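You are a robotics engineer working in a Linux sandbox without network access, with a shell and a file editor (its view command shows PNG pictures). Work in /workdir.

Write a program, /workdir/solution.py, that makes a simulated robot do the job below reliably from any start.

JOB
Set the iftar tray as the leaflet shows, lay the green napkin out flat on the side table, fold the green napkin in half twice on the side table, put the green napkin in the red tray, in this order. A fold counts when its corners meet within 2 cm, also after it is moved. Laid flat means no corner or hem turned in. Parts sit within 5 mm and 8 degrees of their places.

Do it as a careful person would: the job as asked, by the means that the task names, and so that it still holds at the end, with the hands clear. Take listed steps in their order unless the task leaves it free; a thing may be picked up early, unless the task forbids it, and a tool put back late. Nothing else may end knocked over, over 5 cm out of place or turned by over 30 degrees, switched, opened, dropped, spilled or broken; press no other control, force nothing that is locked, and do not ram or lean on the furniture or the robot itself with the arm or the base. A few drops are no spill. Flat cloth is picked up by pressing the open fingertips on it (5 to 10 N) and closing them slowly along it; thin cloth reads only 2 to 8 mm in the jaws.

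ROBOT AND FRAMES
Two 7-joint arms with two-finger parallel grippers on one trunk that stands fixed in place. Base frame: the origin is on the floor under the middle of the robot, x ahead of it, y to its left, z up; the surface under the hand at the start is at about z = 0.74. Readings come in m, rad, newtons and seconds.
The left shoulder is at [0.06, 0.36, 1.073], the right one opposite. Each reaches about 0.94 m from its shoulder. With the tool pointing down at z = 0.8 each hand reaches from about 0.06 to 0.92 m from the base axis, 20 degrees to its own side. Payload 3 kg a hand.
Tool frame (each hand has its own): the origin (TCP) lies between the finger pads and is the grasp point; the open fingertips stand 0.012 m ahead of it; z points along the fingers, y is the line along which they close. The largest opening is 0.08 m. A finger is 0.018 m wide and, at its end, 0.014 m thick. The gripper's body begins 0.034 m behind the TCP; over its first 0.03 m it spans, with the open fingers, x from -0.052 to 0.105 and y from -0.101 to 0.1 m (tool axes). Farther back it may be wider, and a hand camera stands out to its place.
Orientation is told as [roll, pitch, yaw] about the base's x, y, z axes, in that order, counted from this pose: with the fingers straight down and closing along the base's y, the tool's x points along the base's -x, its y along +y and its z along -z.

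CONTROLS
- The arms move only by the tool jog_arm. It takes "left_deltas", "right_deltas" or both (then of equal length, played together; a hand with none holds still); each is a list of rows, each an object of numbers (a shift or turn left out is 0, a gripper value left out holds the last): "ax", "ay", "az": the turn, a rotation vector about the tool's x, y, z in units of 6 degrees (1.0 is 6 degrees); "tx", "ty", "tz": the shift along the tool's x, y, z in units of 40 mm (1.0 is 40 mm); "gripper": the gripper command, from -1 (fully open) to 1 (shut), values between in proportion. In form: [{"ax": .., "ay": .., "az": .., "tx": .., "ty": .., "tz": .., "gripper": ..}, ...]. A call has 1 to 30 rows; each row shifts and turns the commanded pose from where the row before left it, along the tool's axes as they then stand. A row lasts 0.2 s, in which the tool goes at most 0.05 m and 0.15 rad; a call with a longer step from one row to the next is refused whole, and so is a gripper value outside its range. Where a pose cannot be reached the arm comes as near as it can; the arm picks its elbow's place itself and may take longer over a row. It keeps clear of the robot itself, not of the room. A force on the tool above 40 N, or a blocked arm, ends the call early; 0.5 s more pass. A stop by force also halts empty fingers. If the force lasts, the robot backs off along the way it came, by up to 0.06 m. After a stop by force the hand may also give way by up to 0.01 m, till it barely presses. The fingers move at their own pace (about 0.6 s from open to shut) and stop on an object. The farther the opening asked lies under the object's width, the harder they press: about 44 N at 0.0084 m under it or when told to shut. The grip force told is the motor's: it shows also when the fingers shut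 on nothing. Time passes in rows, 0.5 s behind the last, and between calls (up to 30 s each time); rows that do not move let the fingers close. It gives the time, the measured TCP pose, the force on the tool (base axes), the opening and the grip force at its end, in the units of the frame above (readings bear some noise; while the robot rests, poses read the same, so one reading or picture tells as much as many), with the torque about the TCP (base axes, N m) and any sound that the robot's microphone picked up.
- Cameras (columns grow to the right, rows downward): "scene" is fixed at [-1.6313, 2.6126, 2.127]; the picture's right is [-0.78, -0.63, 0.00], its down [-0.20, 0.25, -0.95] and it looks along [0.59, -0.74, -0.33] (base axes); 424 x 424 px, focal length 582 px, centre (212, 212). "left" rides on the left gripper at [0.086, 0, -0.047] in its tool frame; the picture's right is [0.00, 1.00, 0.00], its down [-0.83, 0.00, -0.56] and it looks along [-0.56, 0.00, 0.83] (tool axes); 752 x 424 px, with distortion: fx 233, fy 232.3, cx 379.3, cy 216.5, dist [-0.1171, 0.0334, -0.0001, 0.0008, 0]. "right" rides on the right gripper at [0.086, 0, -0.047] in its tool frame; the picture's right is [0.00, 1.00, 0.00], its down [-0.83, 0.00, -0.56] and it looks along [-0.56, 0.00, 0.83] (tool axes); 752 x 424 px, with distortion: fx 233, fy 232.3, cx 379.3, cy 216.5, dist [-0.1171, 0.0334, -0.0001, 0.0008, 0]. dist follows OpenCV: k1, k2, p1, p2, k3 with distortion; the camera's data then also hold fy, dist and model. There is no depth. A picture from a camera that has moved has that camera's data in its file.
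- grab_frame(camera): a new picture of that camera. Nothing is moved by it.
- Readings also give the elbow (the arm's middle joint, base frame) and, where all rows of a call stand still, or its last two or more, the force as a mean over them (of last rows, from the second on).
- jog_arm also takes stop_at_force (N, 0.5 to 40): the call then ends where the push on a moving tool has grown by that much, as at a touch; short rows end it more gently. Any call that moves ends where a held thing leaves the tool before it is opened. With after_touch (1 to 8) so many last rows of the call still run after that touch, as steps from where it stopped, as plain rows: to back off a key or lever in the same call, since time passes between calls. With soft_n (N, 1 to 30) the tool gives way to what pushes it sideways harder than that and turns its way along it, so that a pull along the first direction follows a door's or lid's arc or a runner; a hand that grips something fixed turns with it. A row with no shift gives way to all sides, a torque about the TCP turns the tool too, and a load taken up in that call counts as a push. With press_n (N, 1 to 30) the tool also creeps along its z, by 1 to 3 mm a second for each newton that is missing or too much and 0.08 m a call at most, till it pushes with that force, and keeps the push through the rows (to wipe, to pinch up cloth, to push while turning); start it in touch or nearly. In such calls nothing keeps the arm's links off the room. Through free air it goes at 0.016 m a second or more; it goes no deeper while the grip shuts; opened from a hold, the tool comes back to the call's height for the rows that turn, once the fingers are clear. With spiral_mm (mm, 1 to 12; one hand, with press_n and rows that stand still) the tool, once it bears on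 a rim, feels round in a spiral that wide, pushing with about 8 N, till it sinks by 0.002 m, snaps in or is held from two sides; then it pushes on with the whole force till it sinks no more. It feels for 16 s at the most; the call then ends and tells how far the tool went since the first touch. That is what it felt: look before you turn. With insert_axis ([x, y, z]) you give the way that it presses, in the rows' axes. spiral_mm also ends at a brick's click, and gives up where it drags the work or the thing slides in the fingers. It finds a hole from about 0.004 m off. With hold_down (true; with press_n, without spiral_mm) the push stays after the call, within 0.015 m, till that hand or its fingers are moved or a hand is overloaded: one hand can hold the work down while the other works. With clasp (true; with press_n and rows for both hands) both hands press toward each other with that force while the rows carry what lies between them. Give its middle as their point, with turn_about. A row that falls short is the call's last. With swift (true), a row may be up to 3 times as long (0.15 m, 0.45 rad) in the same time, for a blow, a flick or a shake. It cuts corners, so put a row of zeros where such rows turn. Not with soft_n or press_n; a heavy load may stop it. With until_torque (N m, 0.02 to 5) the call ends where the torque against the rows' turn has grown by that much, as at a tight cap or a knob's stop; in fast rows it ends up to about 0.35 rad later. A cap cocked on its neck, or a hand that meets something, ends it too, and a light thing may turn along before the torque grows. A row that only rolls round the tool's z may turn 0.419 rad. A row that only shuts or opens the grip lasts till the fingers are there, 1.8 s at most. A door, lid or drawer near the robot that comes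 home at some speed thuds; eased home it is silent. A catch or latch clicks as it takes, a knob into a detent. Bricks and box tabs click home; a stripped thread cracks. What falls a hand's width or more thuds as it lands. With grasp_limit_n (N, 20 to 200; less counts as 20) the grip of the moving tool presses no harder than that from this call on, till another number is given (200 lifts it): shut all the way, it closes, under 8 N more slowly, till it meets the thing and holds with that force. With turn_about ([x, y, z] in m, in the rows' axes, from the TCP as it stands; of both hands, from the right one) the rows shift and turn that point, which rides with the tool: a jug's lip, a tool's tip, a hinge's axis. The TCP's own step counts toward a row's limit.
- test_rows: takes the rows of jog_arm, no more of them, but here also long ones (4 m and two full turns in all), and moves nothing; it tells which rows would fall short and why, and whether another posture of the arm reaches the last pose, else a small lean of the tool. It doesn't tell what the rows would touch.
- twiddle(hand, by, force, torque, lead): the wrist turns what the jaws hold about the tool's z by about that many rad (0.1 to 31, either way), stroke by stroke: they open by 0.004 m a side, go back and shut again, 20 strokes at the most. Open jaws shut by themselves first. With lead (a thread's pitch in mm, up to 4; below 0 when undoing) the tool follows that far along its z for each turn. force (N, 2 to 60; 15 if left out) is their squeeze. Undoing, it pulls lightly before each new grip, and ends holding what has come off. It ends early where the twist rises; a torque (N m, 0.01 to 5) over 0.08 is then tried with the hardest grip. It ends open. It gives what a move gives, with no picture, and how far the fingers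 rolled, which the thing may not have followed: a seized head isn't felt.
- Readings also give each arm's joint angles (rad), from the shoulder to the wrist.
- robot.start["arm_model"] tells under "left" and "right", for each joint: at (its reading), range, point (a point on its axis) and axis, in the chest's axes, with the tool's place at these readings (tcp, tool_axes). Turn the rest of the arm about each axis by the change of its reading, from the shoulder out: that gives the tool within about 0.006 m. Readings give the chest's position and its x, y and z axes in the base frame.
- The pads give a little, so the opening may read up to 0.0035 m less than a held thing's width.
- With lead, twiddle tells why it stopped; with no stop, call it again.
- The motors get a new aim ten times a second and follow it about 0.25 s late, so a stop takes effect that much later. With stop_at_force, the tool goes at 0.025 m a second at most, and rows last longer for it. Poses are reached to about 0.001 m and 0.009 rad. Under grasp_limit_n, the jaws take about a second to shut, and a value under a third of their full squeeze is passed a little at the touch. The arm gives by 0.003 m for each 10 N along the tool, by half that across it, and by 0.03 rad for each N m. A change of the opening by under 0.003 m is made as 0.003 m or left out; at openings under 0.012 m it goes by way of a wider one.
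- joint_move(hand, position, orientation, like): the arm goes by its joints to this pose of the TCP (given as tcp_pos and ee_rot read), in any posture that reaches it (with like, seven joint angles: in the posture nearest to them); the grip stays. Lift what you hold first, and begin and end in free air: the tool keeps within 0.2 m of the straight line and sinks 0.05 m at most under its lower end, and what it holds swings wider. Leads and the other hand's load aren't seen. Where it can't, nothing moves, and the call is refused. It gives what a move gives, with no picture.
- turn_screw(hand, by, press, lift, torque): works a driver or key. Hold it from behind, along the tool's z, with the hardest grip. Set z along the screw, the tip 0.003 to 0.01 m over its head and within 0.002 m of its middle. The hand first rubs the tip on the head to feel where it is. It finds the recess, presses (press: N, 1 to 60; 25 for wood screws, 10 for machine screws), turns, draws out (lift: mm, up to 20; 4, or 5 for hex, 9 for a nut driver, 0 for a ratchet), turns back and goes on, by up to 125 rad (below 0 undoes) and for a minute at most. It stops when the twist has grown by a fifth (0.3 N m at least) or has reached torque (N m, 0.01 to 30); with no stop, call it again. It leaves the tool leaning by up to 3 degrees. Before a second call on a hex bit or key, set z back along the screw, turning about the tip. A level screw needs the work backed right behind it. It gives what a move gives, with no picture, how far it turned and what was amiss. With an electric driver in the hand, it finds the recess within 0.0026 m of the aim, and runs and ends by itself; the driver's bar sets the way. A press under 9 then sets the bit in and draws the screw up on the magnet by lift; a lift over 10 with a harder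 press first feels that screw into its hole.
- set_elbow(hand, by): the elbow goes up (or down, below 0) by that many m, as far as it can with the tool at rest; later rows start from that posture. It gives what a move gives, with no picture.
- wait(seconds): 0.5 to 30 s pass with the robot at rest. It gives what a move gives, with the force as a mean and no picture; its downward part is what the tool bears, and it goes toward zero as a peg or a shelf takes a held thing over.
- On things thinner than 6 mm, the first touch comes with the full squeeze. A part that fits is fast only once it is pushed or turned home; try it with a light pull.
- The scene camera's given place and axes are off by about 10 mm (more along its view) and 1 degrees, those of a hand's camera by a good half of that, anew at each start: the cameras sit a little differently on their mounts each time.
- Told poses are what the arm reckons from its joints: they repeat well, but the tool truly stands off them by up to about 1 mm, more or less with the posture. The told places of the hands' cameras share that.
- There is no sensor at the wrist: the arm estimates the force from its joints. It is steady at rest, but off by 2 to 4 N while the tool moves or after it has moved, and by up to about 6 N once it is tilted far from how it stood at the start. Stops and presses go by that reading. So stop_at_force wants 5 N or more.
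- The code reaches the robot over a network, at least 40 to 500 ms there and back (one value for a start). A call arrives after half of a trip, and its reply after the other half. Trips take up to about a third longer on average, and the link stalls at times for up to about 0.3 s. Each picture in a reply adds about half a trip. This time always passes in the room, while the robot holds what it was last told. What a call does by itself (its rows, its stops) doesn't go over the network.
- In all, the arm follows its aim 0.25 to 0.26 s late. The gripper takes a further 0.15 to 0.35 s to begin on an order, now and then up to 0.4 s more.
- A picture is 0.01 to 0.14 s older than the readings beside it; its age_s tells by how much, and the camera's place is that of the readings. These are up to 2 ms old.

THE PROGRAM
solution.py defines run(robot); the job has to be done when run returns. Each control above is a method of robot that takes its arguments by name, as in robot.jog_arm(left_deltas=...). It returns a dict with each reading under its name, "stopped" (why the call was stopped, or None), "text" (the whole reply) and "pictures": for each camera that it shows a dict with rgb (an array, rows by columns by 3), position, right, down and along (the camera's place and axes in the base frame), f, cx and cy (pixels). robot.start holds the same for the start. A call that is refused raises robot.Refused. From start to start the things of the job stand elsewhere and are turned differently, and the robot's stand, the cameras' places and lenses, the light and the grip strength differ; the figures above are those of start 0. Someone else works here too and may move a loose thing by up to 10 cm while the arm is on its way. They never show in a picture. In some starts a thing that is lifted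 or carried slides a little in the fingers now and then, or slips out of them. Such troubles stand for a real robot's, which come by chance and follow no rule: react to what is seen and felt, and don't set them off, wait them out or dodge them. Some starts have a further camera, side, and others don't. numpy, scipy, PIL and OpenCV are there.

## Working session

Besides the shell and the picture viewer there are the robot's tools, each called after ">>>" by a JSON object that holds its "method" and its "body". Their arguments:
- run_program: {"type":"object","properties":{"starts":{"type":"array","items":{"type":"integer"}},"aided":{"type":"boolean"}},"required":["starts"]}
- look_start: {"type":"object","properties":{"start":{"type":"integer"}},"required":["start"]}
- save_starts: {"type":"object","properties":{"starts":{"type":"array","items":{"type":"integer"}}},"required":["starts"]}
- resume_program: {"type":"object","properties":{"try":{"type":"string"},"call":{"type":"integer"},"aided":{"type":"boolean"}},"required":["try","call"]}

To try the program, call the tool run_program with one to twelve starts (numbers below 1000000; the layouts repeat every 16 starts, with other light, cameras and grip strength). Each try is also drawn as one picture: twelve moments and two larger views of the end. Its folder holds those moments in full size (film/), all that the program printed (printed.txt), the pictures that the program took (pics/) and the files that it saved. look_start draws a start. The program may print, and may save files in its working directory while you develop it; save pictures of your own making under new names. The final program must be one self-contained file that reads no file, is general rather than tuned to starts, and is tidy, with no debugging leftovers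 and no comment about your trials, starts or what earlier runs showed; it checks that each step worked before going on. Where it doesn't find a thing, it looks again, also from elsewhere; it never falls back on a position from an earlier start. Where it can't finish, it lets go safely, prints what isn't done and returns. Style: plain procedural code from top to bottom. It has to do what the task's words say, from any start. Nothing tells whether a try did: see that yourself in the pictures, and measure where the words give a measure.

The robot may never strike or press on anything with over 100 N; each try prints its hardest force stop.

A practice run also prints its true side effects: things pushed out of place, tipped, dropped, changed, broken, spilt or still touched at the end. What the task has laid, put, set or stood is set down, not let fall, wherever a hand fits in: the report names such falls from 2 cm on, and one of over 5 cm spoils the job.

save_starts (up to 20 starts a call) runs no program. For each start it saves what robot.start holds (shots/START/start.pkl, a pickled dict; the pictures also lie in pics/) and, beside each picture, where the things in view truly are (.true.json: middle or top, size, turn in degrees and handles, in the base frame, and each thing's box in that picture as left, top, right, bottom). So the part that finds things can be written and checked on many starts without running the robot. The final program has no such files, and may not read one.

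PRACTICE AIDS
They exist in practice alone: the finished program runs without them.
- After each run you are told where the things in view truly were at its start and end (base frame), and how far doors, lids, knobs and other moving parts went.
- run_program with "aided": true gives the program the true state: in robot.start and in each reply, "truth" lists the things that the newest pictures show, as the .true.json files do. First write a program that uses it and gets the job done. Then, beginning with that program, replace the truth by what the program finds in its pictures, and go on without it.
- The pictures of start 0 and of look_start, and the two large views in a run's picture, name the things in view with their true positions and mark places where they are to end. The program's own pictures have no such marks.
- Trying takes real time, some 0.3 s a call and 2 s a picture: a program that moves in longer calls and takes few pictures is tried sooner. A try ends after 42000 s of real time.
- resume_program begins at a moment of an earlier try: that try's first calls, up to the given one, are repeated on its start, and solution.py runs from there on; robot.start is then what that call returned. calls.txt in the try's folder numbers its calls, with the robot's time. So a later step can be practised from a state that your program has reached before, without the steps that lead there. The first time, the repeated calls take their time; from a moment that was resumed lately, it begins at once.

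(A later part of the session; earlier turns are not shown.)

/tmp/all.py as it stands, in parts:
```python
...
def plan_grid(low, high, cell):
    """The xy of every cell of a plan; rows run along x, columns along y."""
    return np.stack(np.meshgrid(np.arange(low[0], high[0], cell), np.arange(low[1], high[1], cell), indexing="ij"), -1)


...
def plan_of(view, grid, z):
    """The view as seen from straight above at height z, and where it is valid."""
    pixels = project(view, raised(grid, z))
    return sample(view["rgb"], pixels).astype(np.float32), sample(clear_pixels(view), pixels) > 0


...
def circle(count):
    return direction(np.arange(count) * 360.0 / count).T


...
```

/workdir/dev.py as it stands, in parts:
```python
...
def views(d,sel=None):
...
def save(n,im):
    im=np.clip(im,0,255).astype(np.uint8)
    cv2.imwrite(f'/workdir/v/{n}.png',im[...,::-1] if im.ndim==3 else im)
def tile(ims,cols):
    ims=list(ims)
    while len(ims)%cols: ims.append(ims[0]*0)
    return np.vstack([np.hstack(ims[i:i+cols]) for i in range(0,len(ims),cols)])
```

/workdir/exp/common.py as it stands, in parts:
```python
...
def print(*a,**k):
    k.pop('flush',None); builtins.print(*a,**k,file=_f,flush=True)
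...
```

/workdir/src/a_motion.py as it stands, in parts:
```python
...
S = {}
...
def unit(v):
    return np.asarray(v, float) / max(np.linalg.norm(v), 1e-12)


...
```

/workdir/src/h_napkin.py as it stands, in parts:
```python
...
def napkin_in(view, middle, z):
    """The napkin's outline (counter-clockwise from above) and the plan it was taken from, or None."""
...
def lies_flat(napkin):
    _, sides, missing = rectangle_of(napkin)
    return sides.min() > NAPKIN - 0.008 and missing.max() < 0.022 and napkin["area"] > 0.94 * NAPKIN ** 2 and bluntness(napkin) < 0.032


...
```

```bash
cd /workdir; cat src/a_motion.py; for s in 55 59 62 63 57 60 58; do echo == $s; grep '^  F' runs/094_start$s/log.txt | head -20; done
```

```text
import itertools

import cv2
import numpy as np
from scipy import ndimage
from scipy.optimize import least_squares
from scipy.spatial.transform import Rotation

HANDS = ("left", "right")
UP = np.array([0.0, 0.0, 1.0])
TOOL_DOWN = np.diag([-1.0, 1.0, -1.0])
TIP = 0.012           # fingertips ahead of the TCP
MAX_GAP = 0.08
TABLE_Z = 0.74
TABLE_WIDTH = 1.23
ROW_KEYS = ("tx", "ty", "tz", "ax", "ay", "az")

# The steps of the job.
SET = "set the tray as the leaflet shows"
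LAY = "lay the napkin out flat"
FOLD = "fold the napkin in half twice"
PUT = "put the napkin in the tray"

# What the program knows: the robot, its last readings, and all that it has measured.
S = {}


def require(condition, trouble):
    """Break off the step in hand unless the condition holds."""
    if not condition:
        raise RuntimeError(trouble)


def attempt(action, *arguments, **options):
    """Carry out an action and tell whether it got to its end."""
    try:
        action(*arguments, **options)
    except (RuntimeError, S["robot"].Refused) as trouble:
        print(f"{action.__name__} broke off: {trouble}.")
        return False
    return True


# ---------------------------------------------------------------- geometry

def unit(v):
    return np.asarray(v, float) / max(np.linalg.norm(v), 1e-12)


def wrap(angle, period=360.0):
    return (angle + period / 2) % period - period / 2


def heading(v):
    return np.degrees(np.arctan2(v[1], v[0]))


def direction(degrees):
    return np.array([np.cos(np.radians(degrees)), np.sin(np.radians(degrees))])


def left_of(way):
    return np.array([-way[1], way[0]])


def at(xy, z):
    return np.array([xy[0], xy[1], z], float)


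def turn(axis, degrees):
    return Rotation.from_rotvec(unit(axis) * np.radians(degrees)).as_matrix()


def attitude(yaw, pitch=0.0, roll=0.0):
    """Tool axes. At yaw 0 the camera looks along +x; a positive pitch lifts it."""
    return Rotation.from_euler("xyz", [roll, pitch, yaw], degrees=True).as_matrix() @ TOOL_DOWN


# ---------------------------------------------------------------- moving

def other(hand):
    return "left" if hand == "right" else "right"


def pose(hand):
    reading = S["reading"]
    axes = Rotation.from_euler("xyz", reading[hand + "_ee_rot"]).as_matrix() @ TOOL_DOWN
    return np.array(reading[hand + "_tcp_pos"]), axes


def gap(hand):
    return S["reading"][hand + "_finger_gap"]


def force(hand):
    return np.array(S["reading"][hand + "_wrist_force"])


def grip_value(opening):
    return float(np.clip(1 - 2 * opening / MAX_GAP, -1, 1))


def jog(rows, **options):
    S["reading"] = S["robot"].jog_arm(**{hand + "_deltas": r for hand, r in rows.items()}, **options)
    return S["reading"]["stopped"]


def angles_of(hand, axes):
    """The tool's yaw, counted within the span of this hand's wrist, and its lean about the base's x and y."""
    hinge = np.cross(-UP, axes[:, 2])
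    lean = unit(hinge) * np.degrees(np.arctan2(np.linalg.norm(hinge), -axes[2, 2]))
    yaw = heading(Rotation.from_rotvec(-lean, degrees=True).apply(-axes[:, 0]))
    middle = np.interp(np.linalg.norm(lean), [45, 90], [70, 15]) * (1 if hand == "right" else -1)
    return np.array([middle + wrap(yaw - middle), lean[0], lean[1]])


def axes_of(angles):
    return Rotation.from_rotvec([angles[1], angles[2], 0], degrees=True).as_matrix() @ attitude(angles[0])


def row_between(a, b):
    shift = a[1].T @ (b[0] - a[0]) / 0.04
    twist = Rotation.from_matrix(a[1].T @ b[1]).as_rotvec(degrees=True) / 6
    return dict(zip(ROW_KEYS, map(float, (*shift, *twist))))


def rows_along(paths, step, swing=7.5):
    """Rows that lead each hand through its poses, the hands keeping pace."""
    last = {hand: pose(hand) for hand in paths}
    rows = {hand: [] for hand in paths}
    for goals in zip(*paths.values()):
        legs = {hand: (last[hand][0], np.asarray(goal[0]) - last[hand][0], angles_of(hand, last[hand][1]),
                       angles_of(hand, goal[1]) - angles_of(hand, last[hand][1]))
                for hand, goal in zip(paths, goals)}
        count = max(max(np.linalg.norm(leg[1]) / step, (abs(leg[3][0]) + np.hypot(*leg[3][1:])) / swing) for leg in legs.values())
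        count = max(1, int(np.ceil(count)))
        for hand, (place, shift, angles, change) in legs.items():
            for part in np.arange(1, count + 1) / count:
                here = place + part * shift, axes_of(angles + part * change)
                rows[hand].append(row_between(last[hand], here))
                last[hand] = here
    return rows


def over_table(place, axes):
    """Whether fingertips, hand, camera and wrist all stay over the table in this pose, or beside it."""
    hand = np.array([[0, 0, TIP - 0.002], [0.105, 0, -0.034], [-0.052, 0, -0.034], [0, 0.102, -0.034], [0, -0.102, -0.034]])
    points = place + np.vstack([hand @ axes.T, -0.21 * axes[:, 2] - 0.11 * UP])
    return ((points[:, 2] > TABLE_Z) | (points[:, 1] > S["table"][1] - 0.002)).all()


def arm_at(hand, joints):
    """The TCP and the tool's axes at these joint angles, and a point on each joint's axis with that axis."""
    model = S["robot"].start["arm_model"][hand]
    place, turned, points, axes = np.array(S["reading"]["chest position"]), np.eye(3), [], []
    for point, axis, angle in zip(model["point"], model["axis"], np.degrees(joints - model["at"])):
        points.append(place + turned @ point)
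        axes.append(turned @ axis)
        turned = turned @ turn(axis, angle)
        place = points[-1] - turned @ point
    return place + turned @ model["tcp"], turned @ np.transpose(model["tool_axes"]), np.array(points), np.array(axes)


def elbow_keeps_off_wall(rows):
    """Foresee the right elbow: the arm turns its joints as little as it can, but may swing right round when one is at its end or races."""
    joints, track = np.array(S["reading"]["right_joint angles"]), []
    low, high = np.transpose(S["robot"].start["arm_model"]["right"]["range"])
    low, high = np.minimum(low + 0.01, joints - 0.005), np.maximum(high - 0.01, joints + 0.005)
    for row in np.repeat([[row[key] / 2 for key in ROW_KEYS] for row in rows], 2, 0):
        tcp, tool, points, axes = arm_at("right", joints)
        effect = np.vstack([np.cross(axes, tcp - points).T, axes.T])
        change = np.linalg.pinv(effect, 0.005) @ np.r_[tool @ row[:3] * 0.04, tool @ np.radians(6 * row[3:])]
        joints = joints + change
        calm = ((low < joints) & (joints < high) & (np.abs(change) < 0.25)).all()
        upper, line = points[3] - points[1], unit(points[5] - points[1])
        swung = points[1, 1] + (upper @ line) * line[1] - np.linalg.norm(np.cross(upper, line)) * np.hypot(line[0], line[2])
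        track.append(points[3, 1] - 0.02 if calm else swung - 0.04)
    return min(track) > min(S["wall"] + 0.08, S["reading"]["right_elbow"][1] - 0.025)


def feasible(paths):
    """Whether the arms reach all of these paths, the hands staying over the table and the right elbow off the wall."""
    if not all(over_table(*goal) for path in paths.values() for goal in path):
        return False
    if "right" in paths and not elbow_keeps_off_wall(rows_along(paths, 0.045)["right"]):
        return False
    for coarseness in itertools.count(1):
        rows = rows_along(paths, 0.045 * coarseness, 7.5 * coarseness)
        if len(next(iter(rows.values()))) <= 30:
            return "every row is in reach" in S["robot"].test_rows(**{hand + "_deltas": r for hand, r in rows.items()})["text"]


def follow(paths, step=0.045, opening=None, **options):
    """Lead each hand through the poses in paths[hand], and check that it got to the last."""
    rows = rows_along(paths, step)
    count = len(next(iter(rows.values())))
    require(feasible(paths), "a pose is out of reach")
    if opening is not None:
        for r in rows.values():
            r[0]["gripper"] = grip_value(opening)
    for first in range(0, count, 30):
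        stopped = jog({hand: r[first:first + 30] for hand, r in rows.items()}, **options)
        require(not stopped, f"a move was stopped ({stopped})")
    require(all(np.linalg.norm(pose(hand)[0] - path[-1][0]) < 0.012 for hand, path in paths.items()), "a move fell short")


def by_hand(steps):
    """The paths that a list of steps makes, each step with a pose for every hand that moves."""
    return {hand: [poses[hand] for poses in steps] for hand in steps[0]}


def move(hand, place, axes=None, **options):
    follow({hand: [(np.asarray(place, float), pose(hand)[1] if axes is None else axes)]}, **options)


def set_fingers(hand, opening, **options):
    jog({hand: [{"gripper": grip_value(opening)}]}, **options)
    return gap(hand)
== 55
  F shear -21 way -180 move [117, 20]
  F lift L [25, -9, -1] R [38, -17, 3] wid [304, 296] mid [3, -2, -149] 0.002 0.0018
  F start L [14, -10, 1] R [25, -18, 6] wid [304, 296] mid [14, -2, -147] 0.002 0.0018
  F A L [3, -10, 1] R [0, -16, 0] wid [306, 300] mid [136, -1, -26] 0.002 0.0018
  F   hung L [14, -9, 3] R [18, -16, 6] wid [305, 298] mid [15, -2, -148] 0.002 0.0018
  F B L [3, -10, 1] R [-1, -15, 0] wid [304, 299] mid [136, -1, -26] 0.002 0.0018
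  F   hung L [11, -10, 2] R [22, -16, 7] wid [305, 299] mid [19, -2, -148] 0.002 0.0018
  F   shaken L [15, -9, 2] R [23, -15, 6] wid [306, 300] mid [10, -1, -148] 0.002 0.0018
  F C L [3, -10, 1] R [-1, -14, 0] wid [306, 302] mid [136, -2, -26] 0.002 0.0018
  F let L [2, -10, 1] R [0, -14, 0] wid [306, 302] mid [151, 288, -167] 0.002 0.08
  F swung [[-4, 12, 2], [2, 3, 1], [-1, -14, 0]] max 26
  F over [[-4, 12, 2], [2, 2, 1], [-1, -14, 0]] max 26
  F fold2 [[-4, 12, 2], [2, 3, 1], [-1, -14, 0]] max 26
  F hang [[3, -27, 15], [14, -24, 21], [3, -26, -14]] max 36
  F brush [[-7, -24, -3], [8, -38, -3], [-1, 8, -3]] max 47
  F in [[-7, -21, -4], [8, -29, -4], [-4, 11, -4]] max 42
  F tray [[-6, -21, -4], [9, -29, -4], [-3, 11, -4]] max 42
== 59
  F shear -12 way -175 move [127, 4]
  F lift L [26, -12, -26] R [30, -21, -1] wid [303, 295] mid [4, 2, -142] 0.002 0.0022
  F start L [16, -12, -22] R [19, -23, 4] wid [305, 295] mid [14, 0, -140] 0.002 0.0022
  F A L [26, -13, -4] R [2, -18, 0] wid [306, 302] mid [130, 0, -26] 0.002 0.0022
  F   hung L [13, -13, -22] R [18, -24, 3] wid [303, 293] mid [19, 2, -140] 0.002 0.0022
  F B L [28, -14, -5] R [3, -19, 0] wid [305, 301] mid [130, 2, -25] 0.002 0.0022
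  F   hung L [4, -14, -24] R [21, -25, 4] wid [306, 297] mid [21, 2, -140] 0.002 0.0022
  F   shaken L [6, -13, -22] R [22, -22, 3] wid [305, 297] mid [10, 1, -141] 0.002 0.0022
  F C L [26, -13, -5] R [-1, -19, 0] wid [306, 301] mid [130, 0, -26] 0.002 0.0022
  F let L [25, -14, -4] R [-1, -20, 0] wid [306, 301] mid [146, 315, -165] 0.002 0.0795
  F swung [[-2, 9, 3], [-16, -16, 1], [-2, -20, 0]] max 29
  F over [[-3, 8, 3], [-16, -17, 1], [-2, -20, 0]] max 28
  F fold2 [[-2, 8, 3], [-15, -16, 1], [-2, -20, 0]] max 28
  F hang [[-1, -33, -15], [-4, -40, -13], [7, -28, -23]] max 42
  F brush [[-8, 13, -4], [-11, 6, -5], [1, 23, -4]] max 22
  F in [[-10, 10, -6], [-8, 6, -9], [-5, 18, -4]] max 18
  F tray [[-10, 11, -5], [-7, 7, -8], [-5, 18, -3]] max 18
== 62
  F shear -18 way -179 move [105, 16]
  F lift L [21, -7, 0] R [28, -15, 3] wid [306, 298] mid [3, -1, -150] 0.0019 0.0021
  F start L [13, -9, 2] R [20, -15, 3] wid [306, 300] mid [-1, -1, -148] 0.0019 0.0021
  F A L [3, -10, 1] R [0, -16, 0] wid [307, 301] mid [134, -2, -28] 0.0019 0.0021
  F   hung L [9, -9, 3] R [14, -15, 5] wid [304, 298] mid [17, -1, -148] 0.0019 0.0021
  F   shaken L [17, -8, 2] R [16, -14, 4] wid [306, 300] mid [9, -2, -149] 0.0019 0.0021
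  F C L [3, -9, 1] R [0, -15, 0] wid [306, 300] mid [135, -2, -27] 0.0019 0.0021
  F   hung L [11, -9, 4] R [13, -14, 5] wid [305, 300] mid [19, -1, -149] 0.0019 0.0021
  F B L [2, -8, 1] R [1, -14, 0] wid [305, 299] mid [136, -2, -25] 0.0019 0.0021
  F let L [2, -8, 1] R [2, -15, 0] wid [306, 299] mid [151, 287, -167] 0.0019 0.08
  F swung [[-26, 71, 1], [4, -2, 1], [0, -15, 0]] max 89
  F over [[-28, 70, 1], [5, -4, 1], [1, -15, 0]] max 89
  F fold2 [[-28, 70, 1], [5, -4, 1], [1, -15, 0]] max 89
  F hang [[-3, -24, -1], [14, -20, 1], [4, -12, -10]] max 24
  F brush [[-10, 1, -2], [10, -10, -2], [3, 8, -2]] max 22
  F in [[-11, 4, -2], [8, -5, -2], [2, 7, -2]] max 20
  F tray [[-11, 4, -2], [8, -5, -2], [2, 7, -2]] max 20
== 63
  F shear -26 way -179 move [102, -9]
  F lift L [12, -15, -1] R [18, -13, -4] wid [293, 295] mid [-4, -2, -148] 0.0023 0.0023
  F start L [8, -16, 2] R [11, -11, -2] wid [291, 296] mid [16, -2, -147] 0.0023 0.0023
  F A L [5, -8, 0] R [3, -12, 0] wid [305, 301] mid [135, 0, -27] 0.0023 0.0023
  F   hung L [7, -15, 2] R [9, -12, -1] wid [294, 297] mid [13, -2, -147] 0.0023 0.0023
  F B L [5, -7, 0] R [2, -11, 0] wid [304, 300] mid [135, 0, -27] 0.0023 0.0023
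  F   hung L [6, -14, 1] R [9, -11, -1] wid [294, 297] mid [15, -2, -147] 0.0023 0.0023
  F   shaken L [8, -15, 1] R [9, -10, -1] wid [292, 297] mid [2, -3, -147] 0.0023 0.0023
  F C L [4, -8, 0] R [2, -12, 0] wid [305, 301] mid [135, -1, -28] 0.0023 0.0023
  F let L [4, -8, 0] R [2, -12, 0] wid [305, 301] mid [144, 314, -168] 0.0023 0.08
  F swung [[-1, 1, 5], [5, -2, 7], [0, -12, 1]] max 13
  F over [[-1, 1, 5], [5, -2, 7], [1, -12, 1]] max 13
  F fold2 [[-1, 1, 5], [5, -2, 7], [1, -12, 1]] max 13
  F hang [[5, -31, 1], [13, -31, -2], [7, -15, -12]] max 33
  F brush [[4, -4, -11], [18, -18, -11], [10, 5, -10]] max 27
  F in [[2, -2, -11], [16, -9, -11], [8, 8, -8]] max 21
  F tray [[2, -2, -11], [16, -8, -11], [8, 9, -8]] max 21
== 57
  F shear -9 way -176 move [140, -7]
  F lift L [13, -4, 4] R [22, -1, 3] wid [302, 304] mid [8, -3, -150] 0.0022 0.0021
  F start L [20, -2, 6] R [20, -4, 6] wid [303, 301] mid [21, -2, -147] 0.0022 0.0021
  F A L [1, -4, 0] R [1, -4, 1] wid [305, 305] mid [134, -2, -26] 0.0022 0.0021
  F   hung L [17, -3, 6] R [15, -2, 5] wid [303, 304] mid [19, -3, -148] 0.0022 0.0021
  F B L [1, -5, 0] R [0, -3, 1] wid [304, 306] mid [135, -3, -26] 0.0022 0.0021
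  F   hung L [12, -2, 5] R [8, 0, 5] wid [302, 304] mid [24, -2, -147] 0.0022 0.0021
  F   shaken L [19, -1, 5] R [5, 0, 5] wid [303, 304] mid [15, -2, -148] 0.0022 0.0021
  F C L [1, -3, 0] R [0, -3, 1] wid [306, 306] mid [135, -2, -27] 0.0022 0.0021
  F let L [1, -3, 0] R [0, -3, 1] wid [306, 306] mid [113, 314, -168] 0.0022 0.0202
  F swung [[-2, 20, 2], [3, 10, 3], [0, -3, 1]] max 23
  F over [[-2, 18, 2], [3, 8, 2], [0, -3, 1]] max 21
  F fold2 [[-2, 18, 2], [2, 8, 2], [0, -3, 1]] max 21
  F hang [[-20, -18, -11], [3, -24, 5], [-6, -14, -8]] max 29
  F brush [[-17, 4, 0], [1, -18, 0], [-3, 4, 0]] max 28
  F in [[-18, 6, 0], [3, -11, 0], [-3, 4, 0]] max 26
  F tray [[-18, 6, 0], [3, -11, 0], [-3, 4, 0]] max 26
== 60
  F shear -7 way -176 move [103, -31]
  F lift L [17, -1, 4] R [14, 2, 5] wid [302, 305] mid [6, 0, -149] 0.002 0.0017
  F start L [20, -2, 7] R [12, 1, 7] wid [302, 305] mid [23, -1, -147] 0.002 0.0017
  F A L [2, -3, 0] R [-1, 0, 0] wid [304, 307] mid [134, -2, -27] 0.002 0.0017
  F   hung L [16, -3, 7] R [6, 2, 7] wid [301, 306] mid [25, -1, -147] 0.002 0.0017
  F   shaken L [20, -3, 6] R [9, 1, 7] wid [301, 305] mid [16, -1, -148] 0.002 0.0017
  F C L [2, -3, 0] R [-2, 0, 1] wid [304, 307] mid [134, -2, -26] 0.002 0.0017
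  F   hung L [17, -3, 6] R [5, 1, 6] wid [301, 305] mid [13, -1, -148] 0.002 0.0017
  F B L [3, -3, 0] R [-2, -1, 0] wid [303, 305] mid [134, -2, -27] 0.002 0.0017
  F let L [3, -3, 0] R [-2, -1, 0] wid [303, 305] mid [130, 287, -168] 0.002 0.08
  F swung [[-2, 19, 2], [7, 4, 0], [-3, 0, 0]] max 19
  F over [[-3, 18, 2], [7, 4, 0], [-3, -1, 0]] max 19
  F fold2 [[-2, 18, 2], [7, 4, 0], [-3, -1, 0]] max 19
  F hang [[-12, -21, -12], [-1, -22, -4], [-4, -12, -6]] max 27
  F brush [[-11, 7, -2], [3, -10, -2], [-5, 3, 0]] max 21
  F in [[-12, 6, -2], [3, -7, -2], [-6, 3, 0]] max 19
  F tray [[-12, 7, -2], [3, -6, -2], [-6, 3, 0]] max 19
== 58
  F shear -3 way 177 move [137, -29]
  F lift L [8, 0, -3] R [28, -3, 2] wid [305, 304] mid [7, 3, -149] 0.0018 0.0018
  F start L [3, 1, 0] R [15, -3, 7] wid [306, 302] mid [11, 4, -147] 0.0018 0.0018
  F A L [8, -2, 0] R [5, -3, 0] wid [307, 306] mid [133, 3, -27] 0.0018 0.0018
  F   hung L [1, 0, -2] R [5, -3, 5] wid [306, 303] mid [23, 4, -145] 0.0018 0.0018
  F   shaken L [4, 1, -1] R [6, -2, 6] wid [307, 304] mid [16, 4, -146] 0.0018 0.0018
  F C L [6, 0, 0] R [5, -2, 0] wid [308, 306] mid [134, 3, -27] 0.0018 0.0018
  F   hung L [8, 0, -1] R [5, -2, 5] wid [307, 305] mid [13, 5, -147] 0.0018 0.0018
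  F B L [5, 0, 1] R [4, -2, 0] wid [307, 305] mid [133, 4, -27] 0.0018 0.0018
  F let L [5, 0, 1] R [5, -2, 0] wid [307, 305] mid [123, 286, -169] 0.0018 0.08
```

```bash
cd /workdir; cat t41.py; cat dev.py | head -50; grep -n "def seen" -A14 exp/common.py; grep -n "def nap" -A12 exp/common.py; grep -h "seen\|FLAT" runs/094_start55/log.txt | head
```

```text
exec(open('dev.py').read())
ims=[]
for d in sum([sorted(glob.glob(f'runs/{r}_start*')) for r in sys.argv[1:]],[]):
    for v in views(d,lambda v:v['tag'].endswith('see_napkin')):
        t=[t for t in v['truth'] if t['name']=='green napkin']
        if not t or t[0]['lies_open']<.41: continue
        C=np.array(t[0]['own_corners'])
        S['mount']=v['mount']; c=np.array(t[0]['centre'][:2])
        g=plan_grid(c-.22,c+.22,.002); rgb,_=plan_of(v,g,.742); im=np.ascontiguousarray(np.clip(rgb,0,255).astype(np.uint8)[::-1,::-1])
        for p in C: q=219-(p[:2]-g[0,0])/.002; cv2.circle(im,(int(q[1]),int(q[0])),2,(255,0,255),-1)
        cv2.putText(im,f"{d[-2:]} #{v['n']} {t[0]['lies_open']}",(2,14),0,.5,(255,255,0),1); ims.append(im[:220,:220])
save('a',tile(ims,7))
import sys,pickle,glob,time
for f in sorted(glob.glob('/workdir/src/*.py')): exec(compile(open(f).read(),f,'exec'))
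np.set_printoptions(precision=4,suppress=True,linewidth=200)
PIX=0.0
def views(d,sel=None):
    if not d.startswith(('runs','/')): d='/workdir/runs/'+d
    f=open(f'{d}/log.pkl','rb'); V=[]
    while True:
        try: v=pickle.load(f)
        except Exception: break
        S['mount']=v['mount']
        if sel is None or (sel(v) if callable(sel) else v['n'] in sel):
            v['rgb']=cv2.imdecode(v['rgb'],1); V.append(v); S.update(v['state'])
    S.setdefault('obstacles',{}); S.setdefault('wall',-1.0); S.setdefault('held',None)
    return V
def tru(V,name):
    for v in V:
        t=[t for t in v['truth'] if t['name']==name]
        if t: return t
def save(n,im):
    im=np.clip(im,0,255).astype(np.uint8)
    cv2.imwrite(f'/workdir/v/{n}.png',im[...,::-1] if im.ndim==3 else im)
def tile(ims,cols):
    ims=list(ims)
    while len(ims)%cols: ims.append(ims[0]*0)
    return np.vstack([np.hstack(ims[i:i+cols]) for i in range(0,len(ims),cols)])
68:def seen(n,*a):
69-    F,sd,ms=rectangle_of(n); print('   area',round(n['area']/0.09,3),n['whole'],F.round(3),(sd*1000).round(),(ms*1000).round())
70-    if tr('green napkin'):
71-        C,c=nap(); print('   dist',sorted(int(1000*np.linalg.norm(a-b)) for a,b in itertools.combinations(C,2)))
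72-def rel(r,*a):
73-    if tr('green napkin'):
74-        C=np.array(tr('green napkin')[0]['own_corners']); print('   rel',((C-pose('left')[0])@turn(UP,angles_of('left',pose('left')[1])[0])*1000).round().astype(int).tolist())
75-def spy_cloth():
76-    spy('see_napkin',seen); spy('pinch',lambda r,P,*a:[rep(h,'   ') for h in P]); spy('lowest_tip',lambda *a:tr('green napkin') and nap()); wrapf('side_corners',cands)
77-    spy('shut_on_cloth',lambda r,h:rep(h,'   '))
78-    for n in ('lift_napkin','take_lowest_corner','take_side_corner','lay_flat','fold_once','fold_again','draw_into_tray','free_the_hands'): spy(n,lambda *a,n=n:keep(n+str(S['robot'].n)))
79-def jts(tag=''):
80-    print('   joints',tag,*[np.round(S['reading'][h+'_joint angles'],2) for h in HANDS],*[np.round(S['reading'][h+'_elbow'],2) for h in HANDS])
81-def held(way,tag=''):
82-    C=np.array(tr('green napkin')[0]['own_corners']); m=(pose('left')[0]+pose('right')[0])/2
--
122:def seen(n,*a):
123-    F,sd,ms=rectangle_of(n); o=f"   area {n['area']/0.09:.3f} {int(n['whole'])} {F.round(3)} {(sd*1000).round()} {(ms*1000).round()} blunt {1000*bluntness(n):.0f} flat {int(lies_flat(n))} folded {int(lies_folded(n))}"
124-    if tr('green napkin'):
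125-        t=tr('green napkin')[0]; C=np.array(t['own_corners']); o+=f" TRUE open {t['lies_open']} top {t['top_z']} dist {sorted(int(1000*np.linalg.norm(a-b)) for a,b in itertools.combinations(C,2))}"
126-    print(o); slim('nap'+str(S['robot'].n))
127-def spy_cloth():
128-    spy('see_napkin',seen); spy('pinch',lambda r,P,*a:[rep(h,'   ') for h in P]); spy('lowest_tip',lambda *a:tr('green napkin') and nap()); wrapf('side_corners',cands)
129-    wrapf('shut_on_cloth',lambda r,h:corner_offsets('shut '+h)); spy_grasps()
130-    for n in ('lift_napkin','take_lowest_corner','take_side_corner','lay_flat','fold_once','fold_again','slide_over_edge','take_crease','put_in_tray','free_the_hands'): spy(n,lambda *a:(jts(),tr('green napkin') and nap()))
131-class Enough(Exception): pass
132-def cands(r,*a):
133-    C=(np.array(tr('green napkin')[0]['own_corners'])-pose('left')[0])@turn(UP,angles_of('left',pose('left')[1])[0]) if tr('green napkin') else np.zeros((1,3))
134-    print('   rel',(C*1000).round().astype(int).tolist())
135-    print('   cands',*[f"{w:.2f} {(c*1000).round().astype(int)} h{heading(g):.0f} e{1000*np.linalg.norm(C-c,axis=1).min():.0f};" for w,c,g in r[:4] if w>.3])
136-def spy_grasps():
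26:def nap():
27-    n=tr('green napkin')[0]; print('   napkin',n['own_corners'],n['lies_open'],n['top_z']); return np.array(n['own_corners']),np.array(n['centre'])
28-def keep(name):
29-    pickle.dump({k:v for k,v in S.items() if k not in('robot','reading','t0','npic')},open(f'{name}.pkl','wb'))
30-def restore(path):
31-    S.update(pickle.load(open('/workdir/runs/'+path+'.pkl','rb')))
32-class Wrap:
33-    def __init__(s,r): s.r=r; s.n=0
34-    def __getattr__(s,k):
35-        a=getattr(s.r,k)
36-        if k in('start','Refused'): return a
37-        def f(**kw):
38-            s.n+=1; r=a(**kw); _truth(r)
FLAT 112
```

```bash
cd /workdir; cat > t44.py <<'E'
exec(open('dev.py').read())
ims=[]
for d in sum([sorted(glob.glob(f'runs/{r}_start*')) for r in sys.argv[1:]],[]):
    for v in views(d,lambda v:v['tag'].endswith('see_napkin')):
        t=[t for t in v['truth'] if t['name']=='green napkin']
        if not t or t[0]['lies_open']<.93: continue
        C=np.array(t[0]['own_corners'])[:,:2]
        o=np.argsort(-C[:,1]); o=np.r_[o[:2][np.argsort(-C[o[:2],0])],o[2:][np.argsort(-C[o[2:],0])]]; D=C[o] # FL,NL,FR,NR
        L=lambda a,b:int(round(1000*np.linalg.norm(D[a]-D[b])))
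        S['mount']=v['mount']; c=np.array(t[0]['centre'][:2])
        n=napkin_in(v,c,.742)
        way=unit(D[1]+D[3]-D[0]-D[2]); acr=unit(D[0]+D[1]-D[2]-D[3])
        print(d[5:],v['n'],t[0]['lies_open'],t[0]['top_z'],'L R far near',L(0,1),L(2,3),L(0,2),L(1,3),'AC',L(1,2),'BD',L(3,0),'shear',int(-300*way@acr),'order',o,'flat',int(lies_flat(n)))
        g=plan_grid(c-.19,c+.19,.00125); rgb,_=plan_of(v,g,.742); im=np.ascontiguousarray(np.clip(rgb,0,255).astype(np.uint8)[::-1,::-1])
        for p in C: q=len(im)-1-(p[:2]-g[0,0])/.00125; cv2.circle(im,(int(q[1]),int(q[0])),2,(255,0,255),-1)
        cv2.putText(im,f"{d[-2:]} #{v['n']} {t[0]['lies_open']}",(2,14),0,.5,(255,255,0),1); ims.append(im[:303,:303])
save('a',tile(ims[:15],5))
E
python3 t44.py 094 093 092 090 086 2>&1 | head -60
```

```text
094_start49 22 1.0 0.745 L R far near 303 307 303 303 AC 434 BD 426 shear -5 order [0 1 3 2] flat 1
094_start53 22 1.0 0.753 L R far near 304 298 296 303 AC 423 BD 427 shear 2 order [0 1 3 2] flat 1
094_start54 118 0.96 0.75 L R far near 293 303 288 299 AC 434 BD 401 shear -23 order [1 0 2 3] flat 0
094_start55 22 0.96 0.747 L R far near 302 307 302 298 AC 437 BD 418 shear -13 order [1 0 2 3] flat 1
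094_start56 22 0.99 0.747 L R far near 304 306 302 301 AC 431 BD 426 shear -3 order [0 1 3 2] flat 1
094_start57 22 0.99 0.75 L R far near 303 305 305 296 AC 432 BD 424 shear -5 order [0 1 3 2] flat 1
094_start58 44 0.97 0.753 L R far near 303 301 307 298 AC 428 BD 427 shear -1 order [2 3 1 0] flat 1
094_start59 104 0.95 0.754 L R far near 296 295 302 290 AC 421 BD 415 shear -4 order [1 0 2 3] flat 1
094_start60 22 1.0 0.746 L R far near 304 305 304 303 AC 431 BD 430 shear -1 order [0 1 3 2] flat 1
094_start62 22 0.99 0.75 L R far near 302 307 305 295 AC 436 BD 419 shear -11 order [1 0 2 3] flat 1
094_start63 81 0.99 0.755 L R far near 295 303 287 292 AC 435 BD 396 shear -27 order [1 0 2 3] flat 1
094_start68 22 0.98 0.748 L R far near 304 305 303 302 AC 434 BD 424 shear -6 order [0 1 3 2] flat 1
093_start53 98 0.96 0.751 L R far near 299 302 300 290 AC 433 BD 409 shear -16 order [1 2 0 3] flat 1
093_start54 84 0.94 0.748 L R far near 301 306 294 284 AC 423 BD 415 shear -5 order [1 0 2 3] flat 0
093_start55 81 0.94 0.765 L R far near 271 305 307 301 AC 426 BD 411 shear -10 order [3 0 2 1] flat 0
093_start55 103 0.99 0.744 L R far near 303 308 304 303 AC 437 BD 424 shear -8 order [1 0 2 3] flat 1
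093_start55 130 1.0 0.748 L R far near 307 308 309 300 AC 434 BD 431 shear -2 order [0 1 3 2] flat 1
093_start55 157 0.98 0.749 L R far near 300 303 307 301 AC 431 BD 426 shear -3 order [3 0 2 1] flat 1
093_start56 74 0.99 0.745 L R far near 305 303 307 303 AC 435 BD 426 shear -5 order [2 1 3 0] flat 1
093_start59 157 0.95 0.753 L R far near 300 294 299 293 AC 418 BD 422 shear 2 order [1 2 0 3] flat 1
093_start62 94 0.97 0.747 L R far near 302 305 303 300 AC 438 BD 418 shear -13 order [1 0 2 3] flat 1
093_start63 67 0.98 0.75 L R far near 300 308 304 301 AC 430 BD 427 shear -2 order [0 1 3 2] flat 1
093_start68 96 0.99 0.748 L R far near 304 304 304 302 AC 434 BD 424 shear -6 order [0 1 3 2] flat 1
092_start49 86 0.94 0.753 L R far near 298 299 298 296 AC 425 BD 417 shear -5 order [1 0 2 3] flat 1
092_start49 113 0.98 0.755 L R far near 297 303 300 301 AC 434 BD 416 shear -12 order [0 1 3 2] flat 1
090_start48 25 0.99 0.747 L R far near 304 305 303 302 AC 432 BD 427 shear -4 order [0 1 3 2] flat 1
090_start48 50 0.99 0.745 L R far near 305 305 306 301 AC 434 BD 427 shear -5 order [1 0 2 3] flat 1
090_start50 25 1.0 0.746 L R far near 304 306 304 304 AC 434 BD 428 shear -3 order [0 1 3 2] flat 1
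090_start50 50 0.98 0.749 L R far near 304 303 307 291 AC 432 BD 420 shear -8 order [1 0 2 3] flat 1
090_start54 51 0.99 0.747 L R far near 297 306 304 292 AC 430 BD 418 shear -8 order [1 0 2 3] flat 1
090_start58 25 1.0 0.746 L R far near 303 306 303 304 AC 435 BD 426 shear -5 order [0 1 3 2] flat 1
090_start58 50 0.98 0.751 L R far near 301 305 308 293 AC 428 BD 425 shear -2 order [1 0 2 3] flat 1
090_start60 26 0.98 0.747 L R far near 302 303 303 296 AC 434 BD 417 shear -11 order [1 0 2 3] flat 1
090_start60 76 0.96 0.754 L R far near 304 293 300 275 AC 433 BD 394 shear -28 order [1 0 2 3] flat 0
086_start56 69 1.0 0.746 L R far near 305 305 303 303 AC 433 BD 427 shear -4 order [0 1 3 2] flat 1
086_start58 114 0.98 0.747 L R far near 300 303 300 301 AC 431 BD 421 shear -6 order [0 3 1 2] flat 1
086_start60 100 0.99 0.747 L R far near 304 306 305 301 AC 431 BD 429 shear -1 order [2 1 3 0] flat 1
086_start68 72 0.99 0.747 L R far near 304 305 303 304 AC 433 BD 427 shear -3 order [0 1 3 2] flat 1
```

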